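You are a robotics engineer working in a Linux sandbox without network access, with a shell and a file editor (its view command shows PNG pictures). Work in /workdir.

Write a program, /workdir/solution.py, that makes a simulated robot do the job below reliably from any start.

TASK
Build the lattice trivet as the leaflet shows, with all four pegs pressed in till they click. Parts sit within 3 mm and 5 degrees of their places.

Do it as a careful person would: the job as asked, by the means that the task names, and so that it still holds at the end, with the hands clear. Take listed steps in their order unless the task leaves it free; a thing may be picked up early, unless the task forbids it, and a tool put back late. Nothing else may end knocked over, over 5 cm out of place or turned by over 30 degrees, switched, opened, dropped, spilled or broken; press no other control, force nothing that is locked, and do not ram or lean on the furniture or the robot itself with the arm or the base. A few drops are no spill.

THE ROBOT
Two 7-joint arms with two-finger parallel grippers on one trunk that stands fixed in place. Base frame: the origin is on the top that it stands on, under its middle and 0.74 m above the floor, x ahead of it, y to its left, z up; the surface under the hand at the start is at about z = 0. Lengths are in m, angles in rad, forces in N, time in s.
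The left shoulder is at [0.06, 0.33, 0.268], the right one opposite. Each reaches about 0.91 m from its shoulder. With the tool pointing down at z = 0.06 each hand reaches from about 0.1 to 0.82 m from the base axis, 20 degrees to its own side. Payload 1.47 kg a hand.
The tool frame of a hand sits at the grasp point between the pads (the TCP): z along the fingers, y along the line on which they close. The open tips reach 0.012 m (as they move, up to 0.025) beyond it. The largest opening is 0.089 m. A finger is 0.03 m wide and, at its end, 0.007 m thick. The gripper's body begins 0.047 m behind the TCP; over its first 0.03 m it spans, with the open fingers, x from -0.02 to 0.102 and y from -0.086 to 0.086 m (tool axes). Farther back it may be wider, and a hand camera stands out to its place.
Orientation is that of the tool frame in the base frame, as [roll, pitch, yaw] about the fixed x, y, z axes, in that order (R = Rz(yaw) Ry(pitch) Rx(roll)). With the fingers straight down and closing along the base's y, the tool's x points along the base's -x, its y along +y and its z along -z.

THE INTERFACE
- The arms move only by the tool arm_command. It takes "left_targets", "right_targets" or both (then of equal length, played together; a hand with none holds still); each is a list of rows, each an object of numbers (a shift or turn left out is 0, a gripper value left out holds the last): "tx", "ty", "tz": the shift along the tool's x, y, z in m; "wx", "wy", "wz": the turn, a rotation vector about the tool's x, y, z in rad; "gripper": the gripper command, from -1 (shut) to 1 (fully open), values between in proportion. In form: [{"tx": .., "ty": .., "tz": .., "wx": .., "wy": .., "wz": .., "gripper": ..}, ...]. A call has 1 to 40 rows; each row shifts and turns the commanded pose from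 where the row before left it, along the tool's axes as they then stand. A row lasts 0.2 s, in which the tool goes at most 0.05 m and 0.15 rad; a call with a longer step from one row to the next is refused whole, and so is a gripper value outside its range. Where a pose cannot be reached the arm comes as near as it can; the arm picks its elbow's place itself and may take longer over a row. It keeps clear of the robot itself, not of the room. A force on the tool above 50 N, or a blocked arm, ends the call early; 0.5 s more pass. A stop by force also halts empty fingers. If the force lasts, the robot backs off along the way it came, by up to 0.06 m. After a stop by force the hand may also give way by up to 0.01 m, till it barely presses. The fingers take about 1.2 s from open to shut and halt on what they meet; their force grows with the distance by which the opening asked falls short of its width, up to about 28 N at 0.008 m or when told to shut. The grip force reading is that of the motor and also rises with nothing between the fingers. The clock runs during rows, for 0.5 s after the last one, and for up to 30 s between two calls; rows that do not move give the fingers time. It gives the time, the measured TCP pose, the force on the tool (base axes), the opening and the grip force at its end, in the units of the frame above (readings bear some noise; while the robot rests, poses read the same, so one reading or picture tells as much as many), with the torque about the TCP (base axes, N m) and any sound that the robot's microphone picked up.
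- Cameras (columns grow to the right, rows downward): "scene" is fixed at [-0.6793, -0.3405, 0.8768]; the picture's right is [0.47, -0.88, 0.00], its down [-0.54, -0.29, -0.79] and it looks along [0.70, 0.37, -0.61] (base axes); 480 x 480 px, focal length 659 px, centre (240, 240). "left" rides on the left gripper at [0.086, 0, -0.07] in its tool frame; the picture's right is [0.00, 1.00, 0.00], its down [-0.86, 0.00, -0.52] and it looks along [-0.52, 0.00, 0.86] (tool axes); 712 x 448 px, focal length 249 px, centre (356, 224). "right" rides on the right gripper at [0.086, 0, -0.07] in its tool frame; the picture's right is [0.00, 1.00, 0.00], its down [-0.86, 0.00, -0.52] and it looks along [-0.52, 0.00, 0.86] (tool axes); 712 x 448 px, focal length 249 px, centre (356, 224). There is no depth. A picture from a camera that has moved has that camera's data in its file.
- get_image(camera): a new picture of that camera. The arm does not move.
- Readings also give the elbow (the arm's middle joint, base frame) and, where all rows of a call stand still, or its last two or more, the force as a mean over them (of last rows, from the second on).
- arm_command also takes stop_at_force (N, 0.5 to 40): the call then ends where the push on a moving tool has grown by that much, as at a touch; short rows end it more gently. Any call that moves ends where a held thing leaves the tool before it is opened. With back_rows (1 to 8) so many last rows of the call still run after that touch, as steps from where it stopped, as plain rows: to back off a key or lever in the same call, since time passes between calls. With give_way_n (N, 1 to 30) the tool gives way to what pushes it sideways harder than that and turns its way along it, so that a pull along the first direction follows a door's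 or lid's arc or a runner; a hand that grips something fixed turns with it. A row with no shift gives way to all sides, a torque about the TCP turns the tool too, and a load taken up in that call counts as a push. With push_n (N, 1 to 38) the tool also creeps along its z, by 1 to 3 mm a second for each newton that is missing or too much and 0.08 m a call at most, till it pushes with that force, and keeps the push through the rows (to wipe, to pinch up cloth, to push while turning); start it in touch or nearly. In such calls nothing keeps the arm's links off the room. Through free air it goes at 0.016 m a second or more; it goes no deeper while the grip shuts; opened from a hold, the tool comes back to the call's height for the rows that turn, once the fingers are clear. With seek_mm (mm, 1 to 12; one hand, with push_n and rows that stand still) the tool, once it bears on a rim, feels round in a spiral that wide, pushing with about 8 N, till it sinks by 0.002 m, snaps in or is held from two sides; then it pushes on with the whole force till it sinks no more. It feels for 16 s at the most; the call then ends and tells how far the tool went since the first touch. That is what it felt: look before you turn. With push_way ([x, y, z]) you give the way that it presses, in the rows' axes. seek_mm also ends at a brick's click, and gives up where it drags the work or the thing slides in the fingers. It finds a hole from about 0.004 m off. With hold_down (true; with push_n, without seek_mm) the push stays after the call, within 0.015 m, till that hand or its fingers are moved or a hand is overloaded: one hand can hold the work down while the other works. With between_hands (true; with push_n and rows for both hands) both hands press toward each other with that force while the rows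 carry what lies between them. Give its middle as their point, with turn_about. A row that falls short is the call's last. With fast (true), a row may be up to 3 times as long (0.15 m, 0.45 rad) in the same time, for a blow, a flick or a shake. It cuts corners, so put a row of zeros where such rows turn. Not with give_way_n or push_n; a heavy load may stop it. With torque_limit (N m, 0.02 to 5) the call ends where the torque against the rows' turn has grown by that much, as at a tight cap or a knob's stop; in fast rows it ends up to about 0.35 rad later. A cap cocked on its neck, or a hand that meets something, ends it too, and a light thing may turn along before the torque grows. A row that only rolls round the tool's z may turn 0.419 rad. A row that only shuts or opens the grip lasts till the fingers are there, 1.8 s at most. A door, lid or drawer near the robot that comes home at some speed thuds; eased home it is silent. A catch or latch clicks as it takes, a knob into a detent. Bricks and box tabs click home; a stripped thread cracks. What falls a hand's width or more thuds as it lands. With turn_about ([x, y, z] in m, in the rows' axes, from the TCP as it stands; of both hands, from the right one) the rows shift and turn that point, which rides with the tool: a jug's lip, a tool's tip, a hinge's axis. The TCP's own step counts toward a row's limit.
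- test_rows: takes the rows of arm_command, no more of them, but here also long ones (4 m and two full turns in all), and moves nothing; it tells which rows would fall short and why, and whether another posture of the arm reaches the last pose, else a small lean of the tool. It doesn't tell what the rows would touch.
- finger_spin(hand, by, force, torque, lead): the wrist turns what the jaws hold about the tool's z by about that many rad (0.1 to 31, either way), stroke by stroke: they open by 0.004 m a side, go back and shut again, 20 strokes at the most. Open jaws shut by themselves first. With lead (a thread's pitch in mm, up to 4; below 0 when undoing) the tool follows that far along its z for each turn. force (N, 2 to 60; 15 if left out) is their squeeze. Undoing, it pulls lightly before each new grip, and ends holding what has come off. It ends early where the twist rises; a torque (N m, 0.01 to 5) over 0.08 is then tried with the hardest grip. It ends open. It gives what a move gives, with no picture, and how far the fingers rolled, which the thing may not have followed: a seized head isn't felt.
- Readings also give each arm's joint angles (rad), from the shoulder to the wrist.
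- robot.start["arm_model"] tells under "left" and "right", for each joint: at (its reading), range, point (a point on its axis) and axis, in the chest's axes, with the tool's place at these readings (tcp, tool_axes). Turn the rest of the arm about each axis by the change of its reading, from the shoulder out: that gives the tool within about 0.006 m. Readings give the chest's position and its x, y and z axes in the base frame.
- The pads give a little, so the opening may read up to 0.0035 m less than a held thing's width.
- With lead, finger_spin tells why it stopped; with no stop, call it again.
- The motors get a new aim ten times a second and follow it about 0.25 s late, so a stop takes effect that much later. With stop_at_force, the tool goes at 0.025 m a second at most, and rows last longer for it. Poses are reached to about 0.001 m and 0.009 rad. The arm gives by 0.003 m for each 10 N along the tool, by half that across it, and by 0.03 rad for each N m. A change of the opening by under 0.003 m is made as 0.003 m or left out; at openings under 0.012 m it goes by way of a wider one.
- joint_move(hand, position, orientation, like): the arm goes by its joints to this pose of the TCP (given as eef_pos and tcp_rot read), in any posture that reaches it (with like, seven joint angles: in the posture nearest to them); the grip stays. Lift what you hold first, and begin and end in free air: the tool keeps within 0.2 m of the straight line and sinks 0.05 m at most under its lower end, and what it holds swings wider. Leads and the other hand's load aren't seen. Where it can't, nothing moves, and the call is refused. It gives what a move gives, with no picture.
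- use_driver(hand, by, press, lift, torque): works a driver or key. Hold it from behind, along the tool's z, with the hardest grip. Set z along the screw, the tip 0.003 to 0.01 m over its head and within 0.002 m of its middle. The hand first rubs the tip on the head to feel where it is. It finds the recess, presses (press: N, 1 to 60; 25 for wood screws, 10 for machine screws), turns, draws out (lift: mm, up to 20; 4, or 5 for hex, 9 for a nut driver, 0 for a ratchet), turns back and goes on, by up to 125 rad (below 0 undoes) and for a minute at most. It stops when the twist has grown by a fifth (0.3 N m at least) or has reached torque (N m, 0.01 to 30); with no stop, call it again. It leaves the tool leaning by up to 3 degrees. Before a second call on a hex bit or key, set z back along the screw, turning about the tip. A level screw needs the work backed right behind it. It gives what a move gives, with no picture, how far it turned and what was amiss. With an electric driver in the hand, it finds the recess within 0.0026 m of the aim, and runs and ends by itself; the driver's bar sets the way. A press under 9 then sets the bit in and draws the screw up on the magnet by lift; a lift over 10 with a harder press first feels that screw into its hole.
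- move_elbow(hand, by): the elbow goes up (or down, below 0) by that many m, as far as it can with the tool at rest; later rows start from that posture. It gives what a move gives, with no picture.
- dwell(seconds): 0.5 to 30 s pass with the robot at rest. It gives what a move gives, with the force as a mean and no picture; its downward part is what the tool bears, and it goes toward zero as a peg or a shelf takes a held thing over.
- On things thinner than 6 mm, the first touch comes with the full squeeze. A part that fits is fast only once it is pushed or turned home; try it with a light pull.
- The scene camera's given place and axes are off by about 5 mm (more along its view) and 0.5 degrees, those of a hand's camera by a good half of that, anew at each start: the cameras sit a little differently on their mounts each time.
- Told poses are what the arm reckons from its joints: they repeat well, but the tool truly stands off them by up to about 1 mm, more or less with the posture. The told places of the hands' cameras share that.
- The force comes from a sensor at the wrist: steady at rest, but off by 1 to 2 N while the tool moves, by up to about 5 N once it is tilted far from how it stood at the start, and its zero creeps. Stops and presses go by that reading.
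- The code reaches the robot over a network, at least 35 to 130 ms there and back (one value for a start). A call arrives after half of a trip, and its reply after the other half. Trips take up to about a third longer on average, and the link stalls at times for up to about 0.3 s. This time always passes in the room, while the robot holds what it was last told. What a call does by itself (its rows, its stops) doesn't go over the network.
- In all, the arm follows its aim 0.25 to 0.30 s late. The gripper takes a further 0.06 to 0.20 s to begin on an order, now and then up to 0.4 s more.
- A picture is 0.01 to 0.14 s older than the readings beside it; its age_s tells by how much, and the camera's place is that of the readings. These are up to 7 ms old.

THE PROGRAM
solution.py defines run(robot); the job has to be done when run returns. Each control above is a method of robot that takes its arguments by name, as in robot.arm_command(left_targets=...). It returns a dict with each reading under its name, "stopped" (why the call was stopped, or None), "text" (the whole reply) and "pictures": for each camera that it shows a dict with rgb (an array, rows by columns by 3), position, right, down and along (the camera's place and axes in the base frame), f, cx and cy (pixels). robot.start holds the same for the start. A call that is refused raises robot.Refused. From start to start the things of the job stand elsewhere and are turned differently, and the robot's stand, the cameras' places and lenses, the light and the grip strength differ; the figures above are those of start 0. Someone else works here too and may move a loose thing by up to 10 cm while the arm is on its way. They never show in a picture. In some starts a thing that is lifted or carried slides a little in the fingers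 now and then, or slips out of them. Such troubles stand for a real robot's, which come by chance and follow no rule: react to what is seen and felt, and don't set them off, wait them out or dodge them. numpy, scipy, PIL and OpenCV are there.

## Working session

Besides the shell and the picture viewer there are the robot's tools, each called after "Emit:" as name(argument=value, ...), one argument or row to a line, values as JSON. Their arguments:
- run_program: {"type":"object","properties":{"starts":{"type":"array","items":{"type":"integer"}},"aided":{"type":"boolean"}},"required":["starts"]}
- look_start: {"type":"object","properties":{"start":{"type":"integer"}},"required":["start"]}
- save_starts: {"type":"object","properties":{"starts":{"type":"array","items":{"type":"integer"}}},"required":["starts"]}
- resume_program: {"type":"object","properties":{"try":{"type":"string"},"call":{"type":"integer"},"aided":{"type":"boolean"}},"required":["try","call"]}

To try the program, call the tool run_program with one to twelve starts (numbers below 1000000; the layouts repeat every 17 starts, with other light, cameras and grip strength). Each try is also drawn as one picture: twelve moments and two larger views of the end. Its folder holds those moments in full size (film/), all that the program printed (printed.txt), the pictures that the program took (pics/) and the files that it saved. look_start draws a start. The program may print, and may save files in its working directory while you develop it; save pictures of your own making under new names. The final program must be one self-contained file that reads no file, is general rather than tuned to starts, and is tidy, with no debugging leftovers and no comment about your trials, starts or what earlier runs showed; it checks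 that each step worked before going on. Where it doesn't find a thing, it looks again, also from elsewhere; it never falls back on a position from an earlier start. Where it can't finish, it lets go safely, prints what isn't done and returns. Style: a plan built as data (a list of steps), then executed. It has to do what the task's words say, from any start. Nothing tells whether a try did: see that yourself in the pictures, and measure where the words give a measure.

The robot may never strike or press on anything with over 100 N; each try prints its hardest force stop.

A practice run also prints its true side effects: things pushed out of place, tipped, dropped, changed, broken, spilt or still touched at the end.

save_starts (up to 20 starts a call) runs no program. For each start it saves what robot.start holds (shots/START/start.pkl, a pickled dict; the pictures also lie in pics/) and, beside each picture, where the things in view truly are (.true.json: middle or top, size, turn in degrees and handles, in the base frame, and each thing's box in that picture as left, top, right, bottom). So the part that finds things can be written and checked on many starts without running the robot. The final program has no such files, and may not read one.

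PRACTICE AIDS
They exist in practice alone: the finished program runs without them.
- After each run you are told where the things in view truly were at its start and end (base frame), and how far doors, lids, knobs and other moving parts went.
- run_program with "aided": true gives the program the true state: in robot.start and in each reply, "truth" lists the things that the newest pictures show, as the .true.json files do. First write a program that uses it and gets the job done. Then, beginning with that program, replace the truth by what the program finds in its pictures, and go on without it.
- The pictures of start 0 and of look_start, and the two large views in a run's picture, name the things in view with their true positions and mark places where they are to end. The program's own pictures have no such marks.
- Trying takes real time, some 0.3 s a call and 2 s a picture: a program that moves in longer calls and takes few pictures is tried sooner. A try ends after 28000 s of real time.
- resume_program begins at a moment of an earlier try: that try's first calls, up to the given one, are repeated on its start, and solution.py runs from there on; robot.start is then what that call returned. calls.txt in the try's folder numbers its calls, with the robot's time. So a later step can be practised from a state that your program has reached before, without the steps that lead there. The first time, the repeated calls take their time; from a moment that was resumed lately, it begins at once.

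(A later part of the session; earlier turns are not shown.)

```bash
cd /workdir; wc -l src/*.py; cat src/f_job.py | head -520
```

```text
   240 src/a_geometry.py
   239 src/b_vision.py
   194 src/c_finding.py
   131 src/c_strays.py
   158 src/d_kinematics.py
   167 src/e_arm.py
  1033 src/f_job.py
   119 src/z_dev.py
  2281 total


# ---------------------------------------------------------------- the job

VIEWPOINTS = {"left": [(0.40, 0.42, 180, 18), (0.40, 0.31, 180, 18), (0.32, 0.12, 150, 18)],
              "right": [(0.33, -0.13, 180, 15), (0.33, -0.02, 180, 15), (0.21, -0.04, 240, 0)]}
KIT = {"dark": 4, "pale": 4, "keeper": 2, "block": 1, "peg": 4}
# How far the fingertips reach down a part's sides. They must stay above the lattice, whose cells are too small.
GRIP_DEPTH = {"dark": 13 * MM, "pale": 6 * MM, "keeper": 5.5 * MM, "peg": 9 * MM}
# Grips as (mm to the side, degrees of lean, how much worse than the best).
BAR_GRIPS = [(along, lean, drawback + abs(lean) / 6) for lean in (0, -20, 20)
             for along, drawback in ((0, 0.0), (-32, 1.0), (32, 1.5), (-62, 1.2), (62, 1.6))]
PEG_GRIPS = [(0, 0, 0.0), (0, 20, 1.5), (0, -20, 1.5)]
LYING_GRIPS = [(-10, -25, 0.0), (-10, -35, 0.3), (-10, -45, 1.5), (0, -80, 4.0), (-10, -80, 4.2), (10, -80, 4.2)]
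JAW_ROOM = 8 * MM
STAND_OFF = 0.09
RELAY = 2.0
ROOMY = 0.225


def is_lying(kind, pose):
    return kind == "peg" and pose[2, 2] < 0.7


def grips(part):
    """The tool's poses in a part's frame at which it can be held, each with its drawback."""
    _, width, height = part.shape.size
    if part.kind == "peg":
        return [(shift(z=PEG_HEAD) @ spin(1, lean * DEG) @ shift(aside * MM, 0, tip_reach(width) - 3.5 * MM) @ DOWN, drawback)
                for aside, lean, drawback in (LYING_GRIPS if is_lying(part.kind, part.pose) else PEG_GRIPS)]
    height -= min(GRIP_DEPTH[part.kind], 6 * MM if part.astray else 1)
    return [(shift(along * MM, 0, max(height, 2 * MM + abs(lean) * MM / 4)) @ spin(1, lean * DEG) @ shift(z=tip_reach(width)) @ DOWN,
             drawback) for along, lean, drawback in BAR_GRIPS]


def is_true_grip(held):
    """Whether a part (in the tool's frame) is so held that it can be measured well enough to be put in."""
    grip = inv(held.pose)
    return held.kind == "peg" or held.shape.roll == 0 and abs(grip[0, 3]) < 40 * MM and abs(grip[0, 2]) < 2.5 * DEG


def same_poses(kind, pose):
    """The poses that a part's symmetry makes alike for the hand."""
    return [pose @ spin(2, angle * DEG) for angle in range(0, 360, 360 if is_lying(kind, pose) else 45 if kind == "peg" else 180)]


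@dataclass(eq=False)
class Place:
    """Where a part belongs, in the frame's axes."""
    name: str
    kind: str
    pose: np.ndarray


@functools.cache
def lattice(slats):
    """The frame and the slats at these places as one shape."""
    boxes = [np.sort(apply(place.pose, bounds), axis=0) for place in slats for bounds in SHAPES[place.kind].boxes]
    return Shape([*SHAPES["frame"].boxes, *boxes], FRAME_HOLES, 3 * MM)


@dataclass
class Carry:
    """A way to move a loose part: by which arm and grip, from which of its poses, to which goals (none: a free spot)."""
    effort: float
    arm: Arm
    grip: np.ndarray
    source: Thing
    start: np.ndarray
    goals: list


class Job:
    def __init__(self, robot):
        self.arms = {hand: Arm(robot, hand) for hand in HANDS}
        self.room = Room()
        self.frame, self.working, self.bumps = None, self.arms["right"], 0
        self.views, self.loose, self.tried, self.filled, self.clicked, self.done = [], [], [], {}, set(), set()
        for arm in self.arms.values():
            self.room.open_up(arm.pose)

    # ------------------------------------------------------------ getting about

    def other(self, arm):
        return self.arms[HANDS[arm.hand == "left"]]

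    @property
    def headway(self):
        """The height at which a part is carried clear of everything on the table."""
        tops = [Thing(place.kind, pose).top for place, pose in self.filled.items()] + [part.top for part in self.loose if part.astray]
        return max([34 * MM] + tops) + 11 * MM

    def travel(self, arm, pose, hover=0.0):
        """Takes the hand to that height above a pose, in a posture fit to work there; False where there is no way."""
        other = self.other(arm).balls()
        cost, posture = self.room.stance(arm.hand, pose, hover, other)
        track = None if cost > UNSAFE else self.room.route(
            arm.hand, arm.joints, posture, arm.riding, other, self.headway - 11 * MM)
        if track is None:
            note("no way", arm.hand, cost, pose[:3, 3])
            return False
        stops = [*chain(arm.hand, np.array(track))[0][:-1], shift(z=hover) @ pose]
        return all(arm.jump(stop, joints) for stop, joints in zip(stops, track))

    def park(self, arm):
        """Takes the hand up and as far to its own side as the room is known to allow."""
        side, spots = np.sign(BASES[arm.hand][1]), []
        for bearing, yaw in itertools.product(np.arange(-15, 91, 15) * DEG * side, (110 * DEG, -110 * DEG)):
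            spot = tool_pose(*BASES[arm.hand] + 0.27 * turn(2, bearing)[:2, 0], HIGH, bearing + yaw)
            spots.append((self.room.stance(arm.hand, spot)[0] - bearing * side, spot))
        if not any(self.travel(arm, spot) for _, spot in sorted(spots, key=first)[:4]):
            raise Trouble(f"the {arm.hand} arm cannot make room")

    def take_turn(self, arm):
        if arm is not self.working:
            self.park(self.other(arm))
            self.working = arm

    def body_room(self, tool):
        """The least room between the gripper's body and what lies on the table."""
        centres, radii = apply(tool, GRIPPER[1:, :3]), GRIPPER[1:, 3]
        return (np.min([centres[:, 2]] + [thing.distance(centres) for thing in self.built() + self.loose], axis=0) - radii).min()

    def ways_round(self, arm, kind, pose, grip):
        """The alike poses at which the arm can hold a part by this grip, each with its cost; the easiest first."""
        options = []
        for alike in same_poses(kind, pose):
            cost, posture = self.room.stance(arm.hand, alike @ grip, self.headway)
            if cost < UNSAFE and self.body_room(alike @ grip) > 2 * MM:
                options.append((cost + 0.05 * abs(posture[6]), alike))
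        return sorted(options, key=first)[:3]

    def approach(self, arm, tool, hover):
        return arm.reaches(tool) and self.travel(arm, tool, hover) and arm.can(tool)

    def visit(self, arm, kind, pose, grip, extra=0.0):
        """Takes the hand over a part's pose; gives the alike pose that it came to, or None."""
        self.take_turn(arm)
        for _, alike in self.ways_round(arm, kind, pose, grip):
            if self.approach(arm, alike @ grip, self.headway + extra - pose[2, 3]):
                return alike
        return None

    # ------------------------------------------------------------ looking

    def built(self, pose=None, but=None):
        """The frame with its slats, then each of the other parts that sit in it, in the base frame."""
        pose = self.frame.pose if pose is None else pose
        slats = tuple(place for place in SLATS if place in self.filled and place is not but)
        return [Thing("frame", pose, lattice(slats))] + [
            Thing(place.kind, pose @ own) for place, own in self.filled.items() if place not in SLATS and place is not but]

    def overview(self, arm, swing=0.0):
        self.take_turn(arm)
        return [arm.look() for x, y, yaw, tilt in VIEWPOINTS[arm.hand]
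                if self.travel(arm, tool_pose(x, y, HIGH, yaw * DEG + swing, tilt * DEG))]

    def close_looks(self, arm, spot, height):
        """Pictures of a spot from three sides."""
        self.take_turn(arm)
        spot = spot[:2]
        for centre, least in [(np.zeros(2), 0.18)] + [(base, 0.26) for base in BASES.values()]:
            spot = centre + (spot - centre) * max(1, least / np.linalg.norm(spot - centre))
        home = np.arctan2(*(BASES[arm.hand] - spot)[::-1])
        return [arm.look() for swing in (-80, 0, 80) if self.travel(arm, tool_pose(*spot, height, home + swing * DEG))]

    def inspect(self, spot, height):
        """Close pictures of a spot, by whichever hand can get there."""
        views = self.close_looks(self.working, spot, height)
        if len(views) < 3:
            views += self.close_looks(self.other(self.working), spot, height)
        return views

    def see_frame(self, view, in_hand=()):
        before, *others = [*self.built(), *in_hand]
        share, frame = locate(before, view, others)
        if share < (0.45 if apart(frame.pose, before.pose) < 2 * MM else 0.57):
            raise Trouble("the frame is not where it was")
        self.frame = self.frame.at(fit(frame, [view], FINE[1:], AFLOAT * (1, 1, 1, 0.3, 0.3, 1), others).pose)
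        note("frame", share, step_of(inv(before.pose) @ self.frame.pose) * 1e3)

    def refind_frame(self, views, in_hand=()):
        """Searches the pictures for the frame and what sits in it; False where they do not show it."""
        evidence = table_map(views, TABLE_AREA, 9 * MM, lambda view: view.wood)
        peaks = footprint_peaks(evidence, TABLE_AREA, SHAPES["frame"].boxes, 0.3)[:3]
        checks = []
        for pose in [self.frame.pose] + [pose @ spin(2, k * np.pi / 2) for _, pose in peaks for k in range(4)]:
            guess, *others = [*self.built(pose), *in_hand]
            turned = abs(yaw_of(inv(self.frame.pose) @ pose))
            for view in best_views(guess, views)[:2] if turned <= np.pi / 2 else ():
                share, frame = locate(guess, view, others)
                checks.append((share - 0.15 * (turned > np.pi / 4), frame))
        share, frame = max(checks, key=first, default=(0, None))
        note("refind", share, step_of(inv(self.frame.pose) @ frame.pose) * 1e3)
        if share > 0.55:
            self.frame = self.frame.at(frame.pose)
            self.room.open_up(frame.pose, 0.2)
        return share > 0.55

    def ready_hands(self):
        for arm in self.arms.values():
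            arm.grip(22 * MM)

    def find_frame(self):
        for swing, arm in itertools.product((0, 0.7, -0.7), self.arms.values()):
            self.views += self.overview(arm, swing)
            self.room.leaflet = self.room.leaflet or find_leaflet(self.views)
            for self.frame in find_wood(self.views, {"frame": 1}):
                return self.room.open_up(self.frame.pose, 0.2)
        raise Trouble("the frame is not to be seen")

    def calibrate(self, hand):
        """Measures the camera's mounting on the frame, and its height by touching one of the frame's walls."""
        arm = self.arms[hand]
        views = self.close_looks(arm, self.frame.middle, 0.14)
        if len(views) < 2:
            raise Trouble(f"the {hand} hand cannot look at the frame")
        for view in views:
            self.see_frame(view)
        arm.mount = true_mount(arm.mount, self.frame, views)
        views[-1].remount(arm.mount)
        seen = self.frame = fit(self.frame, views[-1:], COARSE[2:] + FINE, AFLOAT)
        walls = [spin(2, angle * DEG) @ shift(0, HOLE * MM, (LOW_WALL, TOP)[angle % 180 > 0]) for angle in (0, 90, 180, 270)]
        grip = self.reach_wall([(arm, wall @ shift(z=tip_reach(0))) for wall in walls])[1]
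        self.see_frame(arm.look())
        arm.grip(0)
        wall = upright(seen.pose @ grip)
        arm.move(shift(z=10 * MM) @ wall)
        for _ in range(3):
            arm.settle()
            arm.feel(shift(z=-8 * MM) @ wall)
            arm.settle()
            error = arm.pose[2, 3] - wall[2, 3]
            note("touch", hand, error, arm.force, step_of(arm.mount) * 1e3)
            if abs(error) < 4 * MM:
                break
        arm.move(at_height(arm.aim, 0.12))
        arm.grip(22 * MM)
        if abs(error) > 4 * MM:
            raise Trouble("the frame is not felt where it is seen")
        arm.mount = inv(views[-1].tool) @ shift(z=error) @ views[-1].camera
        self.views += views
        for view in self.views:
            view.remount(self.arms[view.hand].mount)

    def missing(self):
        counts = {kind: count - sum(part.kind == kind for part in [*self.loose, *self.filled]) for kind, count in KIT.items()}
        return {kind: count for kind, count in counts.items() if count > 0}

    def free_holes(self):
        """The poses in which further pegs could stand in their block."""
        poses = [block.pose @ shift(x * MM, 0, PEG_IN_BLOCK) for block in self.loose if block.kind == "block" for x in BLOCK_HOLES]
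        return [pose for pose in poses if all(apart(pose, peg.pose) > 10 * MM for peg in self.loose if peg.kind == "peg")]

    def take_stock(self):
        """Lists the loose parts that the pictures show, beside those known to have gone astray."""
        self.loose = [part for part in self.loose if part.astray]
        wanted = {kind: count for kind, count in self.missing().items() if kind != "peg"}
        self.loose += find_wood(self.views, wanted, self.built() + self.loose)
        for pose in self.free_holes():
            share, peg = locate_peg(pose, best_views(Thing("peg", pose), self.views)[0], 8 * MM)
            self.loose += [peg] * int(share > 0.6)
        for thing in self.loose:
            self.room.open_up(thing.pose)
        note("found", self.room.leaflet is not None, self.missing(), [t.kind for t in self.loose if t.astray])

    def find_parts(self):
        self.views += self.overview(self.arms["right"])
        self.room.leaflet = find_leaflet(self.views) or self.room.leaflet
        self.take_stock()
        self.look_further()

    def look_further(self):
        """Looks from other sides for as long as parts are missing."""
        for swing, arm in itertools.product((-0.8, 0.8), (self.working, self.other(self.working))):
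            if self.missing():
                self.views += self.overview(arm, swing)
                self.take_stock()

    def see_in_place(self, place, views):
        """The pose (frame's axes) at which the pictures show a part in or close to its place, or None."""
        if place.kind == "peg":
            starts = [pose @ shift(z=z * MM) for z in np.arange(0, 18, 0.5) for pose in nearby(place.pose, 2 * MM)]
        elif place.kind == "keeper":
            starts = [pose @ spin(2, yaw * DEG) for yaw in np.arange(-5, 5.1, 0.5) for pose in nearby(place.pose, 9 * MM)]
        else:
            starts = [place.pose]
        checks = []
        for view in best_views(Thing(place.kind, self.frame.pose @ place.pose), views)[:2]:
            frame, *others = self.built(but=place)
            frame = fit(frame, [view], FINE, AFLOAT, [*others, Thing(place.kind, frame.pose @ place.pose)])
            others = self.built(frame.pose, but=place)
            part = scan(Thing(place.kind, frame.pose @ place.pose), view, frame.pose @ np.array(starts), others)
            part = fit(part, [view], FINE, LEVEL / 3, others)
            checks.append((presence(part, view, others), inv(frame.pose) @ part.pose))
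        share, pose = max(checks, key=first)
        note("in place", place.name, share, step_of(inv(place.pose) @ pose) * 1e3)
        return pose if share > {"keeper": 0.5, "peg": 0.38}.get(place.kind, 0.3) else None

    def check_places(self):
        """Looks closely at the parts that were put in. One that does not look as it should is to be gone over again."""
        views = self.inspect(self.frame.middle, 0.18)
        self.views += views
        self.refind_frame(views)
        for place in list(self.filled):
            pose = self.see_in_place(place, views or self.views)
            if pose is None or place.kind == "keeper" and abs(pose[1, 3] - place.pose[1, 3]) + 0.086 * abs(pose[1, 0]) > 6 * MM:
                self.done.discard(place.name)
            if pose is not None and place.kind != "peg":
                self.filled[place] = pose

    def place_of(self, part):
        """The open place in which a part sits, or nearly so, or None. A keeper may have swung round a peg."""
        for place in PLACES:
            off = inv(self.frame.pose @ place.pose) @ part.pose
            aside, above, askew, tilt = {"keeper": (10, 3, 7, 8), "peg": (6, 18, 180, 30)}.get(part.kind, (3, 3, 3, 8))
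            near = np.abs(off[:2, 3]).max() < aside * MM and np.arcsin(abs(off[1, 0])) < askew * DEG
            pinned = part.kind == "keeper" and np.abs(off[:2, 3]).max() < 60 * MM and any(
                apart(part.pose @ shift(x * MM), self.frame.pose @ peg.pose) < 5 * MM
                for peg in PEGS if peg in self.filled for x in (-HOLE, HOLE))
            if (place.kind == part.kind and place not in self.filled and part.shape.roll == 0 and (near or pinned)
                    and off[2, 2] > np.cos(tilt * DEG) and off[2, 3] < above * MM):
                return place
        return None

    def hunt(self, kind, spot):
        """Searches round a spot for a part in any pose, first from above and then from close by; gives it, or None."""
        for height, reach, least in ((0.18, 0.16, 0.4), (self.headway + 0.055, 0.025, 0.5)):
            views = self.inspect(spot, height)
            if len(views) < 2:
                return None
            search = Search(kind, views, [thing for thing in self.built() + self.loose if apart(thing.pose, shift(*spot)) < reach + 0.2])
            near = [place for place in PLACES if place.kind == kind and place not in self.filled
                    and apart(self.frame.pose @ place.pose, shift(*spot)) < reach]
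            seated = [Thing(kind, self.frame.pose @ pose) for pose in (self.see_in_place(place, views) for place in near) if pose is not None]
            merit, part = max([(search.merit(part), part) for part in search.guesses(spot[:2], reach) + seated], key=first)
            note("hunt", kind, merit, part.shape.roll, part.middle * 1e3, np.arccos(part.pose[2, 2]) / DEG, spy(part, views[0]))
            if merit < least:
                return None
            spot = part.middle
        self.views += views
        return part

    def find_missing(self, spot):
        for kind, count in self.missing().items():
            for _ in range(count * (kind != "block")):
                if not (part := self.hunt(kind, spot)):
                    break
                if place := self.place_of(part):
                    self.filled[place] = inv(self.frame.pose) @ part.pose
                else:
                    self.loose.append(part)

    def survey(self, spot):
        """Takes in the whole table anew. What is missing is sought first where the trouble was."""
        arm = self.working
        self.views = self.overview(arm) + self.overview(self.other(arm))
        if not self.refind_frame(self.views):
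            raise Trouble("the frame is not to be seen")
        self.check_places()
        self.find_missing(spot)
        self.take_stock()
        self.look_further()
        grid = [np.array([x, y]) for x in (0.15, 0.38, 0.6) for y in (-0.2, 0.03, 0.26, 0.5)]
        for other in [self.frame.middle] + sorted(grid, key=lambda other: np.linalg.norm(other - spot[:2])):
            self.find_missing(other)

    # ------------------------------------------------------------ shifting the frame

    def reach_wall(self, spots):
        """Brings a hand over the easiest of some spots (arm, pose in the frame's axes); gives the arm and its grip."""
        options = []
        for (arm, spot), angle in itertools.product(spots, (0, np.pi)):
            grip = spot @ spin(2, angle) @ DOWN
            cost = self.room.stance(arm.hand, upright(self.frame.pose @ grip), self.headway)[0]
            options += [(cost + 0.3 * (arm is not self.working), arm, grip)] * int(cost < UNSAFE)
        for _, arm, grip in sorted(options, key=first)[:8]:
            self.take_turn(arm)
            if self.approach(arm, upright(self.frame.pose @ grip), self.headway):
                return arm, grip
        raise Trouble("no hand can reach the frame")

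    def cramp(self, poses):
        """For poses of the frame: by how much its open places lie too near the robot or the leaflet for a hand."""
        spots = np.array([place.pose[:, 3] for place in PLACES if place.kind == "peg" or place not in self.filled])
        points = (spots @ poses.transpose(0, 2, 1))[..., :3].reshape(-1, 3)
        short = [ROOMY - np.linalg.norm(points[:, :2] - base, axis=1) for base in BASES.values()]
        short += [0.16 - np.linalg.norm(points[:, :2], axis=1), 0.08 - self.room.from_leaflet(points + (0, 0, 0.08))]
        return np.linalg.norm(np.max(short, axis=0).clip(min=0).reshape(len(poses), -1), axis=1)

    def roomy_way(self):
        """The poses along which the frame can slide to where the hands have more room, and the bars in that way."""
        ticks = np.arange(-14, 15) * 0.01
        moves = np.array(list(itertools.product(ticks, ticks, np.arange(-3, 4) * 8 * DEG)))
        ways = np.tile(self.frame.pose, (len(moves), 9, 1, 1))
        ways[..., :2, 3] += moves[:, None, :2] * np.linspace(0, 1, 9)[:, None]
        ways[..., :3, :3] = turn(2, moves[:, 2:] * np.linspace(0, 1, 9)) @ self.frame.pose[:3, :3]
        costs = self.cramp(ways[:, -1]) + 0.2 * np.linalg.norm(moves * (1, 1, 0.1), axis=1)
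        outlines = [apply(thing.pose, grid_in(thing.shape.bounds * (1, 1, 0), 10 * MM)) for thing in self.loose]
        best = (self.cramp(self.frame.pose[None])[0] - 20 * MM, [], [])
        for index in costs.argsort():
            if costs[index] < best[0]:
                gaps = [[np.abs(apply(back, points)[:, :2]).max(1).min() - 95 * MM for back in inv(ways[index])] for points in outlines]
                things = [thing for thing, gap in zip(self.loose, gaps) if min(gap) < min(24 * MM, gap[0] - MM)]
                cost = costs[index] + sum(0.025 if thing.kind in ROLLED else np.inf for thing in things)
                best = min(best, (cost, list(ways[index]), things), key=first)
        return best[1:]

    def make_room(self):
        """Takes the frame by a wall and slides it to where the hands can work on all of it."""
        way, bars = self.roomy_way()
        note("room", self.cramp(self.frame.pose[None]), way and step_of(inv(way[0]) @ way[-1]) * 1e3, len(bars))
        if not way:
            return
        for bar in bars:
            self.set_aside(bar, [self.frame.at(pose) for pose in way])
        wall, spots = 18 * MM, []
        for angle, along in itertools.product((0, 90, 180, 270), range(-48, 49, 16)):
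            spot = spin(2, angle * DEG) @ shift(along * MM, HOLE * MM, 7 * MM + tip_reach(wall))
            if self.finger_room(self.frame, way[0] @ spot @ DOWN, wall + JAW_ROOM) > MM and (angle % 180 == 0 or not self.filled):
                spots += [(arm, spot) for arm in self.arms.values()
                          if all(self.room.stance(arm.hand, way[-1] @ spot @ spin(2, a) @ DOWN)[0] < UNSAFE for a in (0, np.pi))]
        arm, grip = self.reach_wall(spots)
        arm.grip(wall + JAW_ROOM)
        self.see_frame(arm.look())
        path = [upright(pose @ inv(way[0]) @ self.frame.pose @ grip) for pose in way]
        arm.move(at_height(path[0], arm.aim[2, 3]))
        self.close_on(arm, path[0], TOP - 7 * MM, wall)
        blocked = not arm.can(*path) or arm.feel(*path, force=10, step=5 * MM, swing=DEG)
        self.frame = Thing("frame", arm.pose @ inv(path[0]) @ self.frame.pose)
        self.room.open_up(self.frame.pose, 0.2)
        self.let_go(arm)
        arm.move(at_height(arm.aim, 0.12))
        self.see_frame(arm.look())
        if blocked:
            raise Trouble("the frame does not slide")

    # ------------------------------------------------------------ fetching

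    def finger_room(self, part, tool, gap):
        """The least room between the fingertips at that opening and the things round a part."""
        tips = finger_boxes(gap)[[0, 1, 4, 5]]
        points = apply(tool, np.vstack([grid_in(tip.clip((-1, -1, 0), 1), 5 * MM) for tip in tips]))
        return min([points[:, 2].min() + MM] + [thing.distance(points).min() for thing in self.built() + self.loose if thing is not part])

    def doubt(self, arm, tool):
        """The drawback of working once more at a pose where this step has met trouble."""
        return sum(1.5 for hand, pose in self.tried if hand == arm.hand and apart(pose, tool) < 12 * MM and np.allclose(pose, tool, atol=0.2))

    def takes(self, source):
        """Ways to pick a loose part up and put it on a free spot. After each bump the fingers are given more room."""
        for arm, (grip, drawback) in itertools.product(self.arms.values(), grips(source)):
            for cost, start in self.ways_round(arm, source.kind, source.pose, grip):
                room = self.finger_room(source, start @ grip, source.shape.size[1] + JAW_ROOM / 2)
                effort = cost + drawback + 0.5 * (arm is not self.working) + 300 * (1 + 2 * self.bumps) * max(0, 3 * MM - room)
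                if room > min(1.5 * self.bumps - 2, 1) * MM:
                    yield Carry(effort + self.doubt(arm, start @ grip), arm, grip, source, start, [])

    def carries(self, kind, sources, seat):
        """Ways to bring one of some loose parts of a kind to its seat, or to where it can be taken better."""
        puts = {}
        for arm, (grip, drawback) in itertools.product(self.arms.values(), grips(Thing(kind, np.eye(4)))):
            if is_true_grip(Thing(kind, inv(grip))) and (ways := self.ways_round(arm, kind, seat, grip)):
                puts[arm.hand, grip.tobytes()] = (ways[0][0] + self.doubt(arm, ways[0][1] @ grip), drawback, [goal for _, goal in ways])
        for carry in itertools.chain(*map(self.takes, sources)):
            effort = carry.effort + 15 * apart(carry.start, self.frame.pose) * (kind != "peg")
            if put := puts.get((carry.arm.hand, carry.grip.tobytes())):
                yield replace(carry, effort=effort + put[0], goals=put[2])
            if puts and kind != "peg":
                yield replace(carry, effort=effort + RELAY + min(cost + drawback for cost, drawback, _ in puts.values()))

    def sweep_starts(self, part, outline, bearing):
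        """Where the shut fingertips can begin to move a part that way: behind it, or on top of a level bar."""
        way = turn(2, bearing)[:, 0]
        rear = part.middle + way * ((outline - part.middle) @ way).min()
        height = part.top - 7 * MM if part.pose[2, 2] < -0.7 else max(0, outline[:, 2].min()) + 3 * MM
        yield tool_pose(*(rear - 21 * MM * way)[:2], height + tip_reach(0), bearing), 0.9, False
        yield tool_pose(*(rear - 13 * MM * way)[:2], height + tip_reach(0), bearing + np.pi / 2), 0.3, False
        if part.kind != "peg" and part.pose[2, 2] > 0.99:
            yield tool_pose(*(part.middle + 4 * MM * way)[:2], part.top + tip_reach(0), yaw_of(part.pose)), 0.0, True

    def sweeps(self, part):
        """Ways to bring a part into the open: the effort, whether it is dragged by its top, and the tool's two ends."""
        outline, core = (apply(part.pose, points) for points in (np.vstack(part.shape.hulls()), part.shape.balls(np.eye(4))[:, :3]))
        others = [thing for thing in self.built() + self.loose if thing is not part]

        def room(points):
            return np.min([thing.distance(points) for thing in others], axis=0)

        bearings = yaw_of(part.pose) + np.arange(0, 360, 15 if part.kind == "peg" else 90) * DEG
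        for bearing, far in itertools.product(bearings, (0.02, 0.04, 0.07, 0.1)):
            moves = np.linspace(0, far, 11)[:, None] * turn(2, bearing)[:, 0]
            free = min(room(outline + move).min() for move in moves) > min(room(outline).min() - MM, 3 * MM)
            for start, drawback, on_top in self.sweep_starts(part, outline, bearing) if free else ():
                finger_room = min(self.finger_room(part, shift(*move) @ start, 0) for move in moves[::2])
                if finger_room > -MM and self.room.on_table(outline + moves[-1]):
                    effort = 100 * max(0, 0.045 - room(core + moves[-1])[1:-1].max()) + 300 * max(0, 4 * MM - finger_room)
                    yield effort + 5 * far + drawback, on_top, start, shift(*moves[-1]) @ start

    def sweep(self, part):
        """Moves a part out of a place where the fingers cannot take it. It then has to be looked for."""
        options = []
        for effort, on_top, *ends in sorted(self.sweeps(part), key=first)[:20]:
            for arm, angle in itertools.product(self.arms.values(), (0, np.pi)):
                path = [end @ spin(2, angle) for end in ends]
                cost = max(self.room.stance(arm.hand, end, self.headway)[0] for end in path) + self.doubt(arm, path[0])
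                options += [(effort + cost, arm, on_top, path)] * int(cost < UNSAFE)
        for effort, arm, on_top, (start, end) in sorted(options, key=first)[:12]:
            self.take_turn(arm)
            if self.approach(arm, start, self.headway) and arm.can(start, end):
                self.tried.append((arm.hand, start))
                self.loose.remove(part)
                self.bumps = 0
                arm.grip(0)
                arm.move(at_height(start, self.headway - 8 * MM + tip_reach(0)))
                arm.settle()
                if not on_top:
                    arm.feel(start, end, force=5, step=4 * MM)
                elif arm.feel(shift(z=-5 * MM) @ start, step=4 * MM):
                    arm.drag(end, 5)
```

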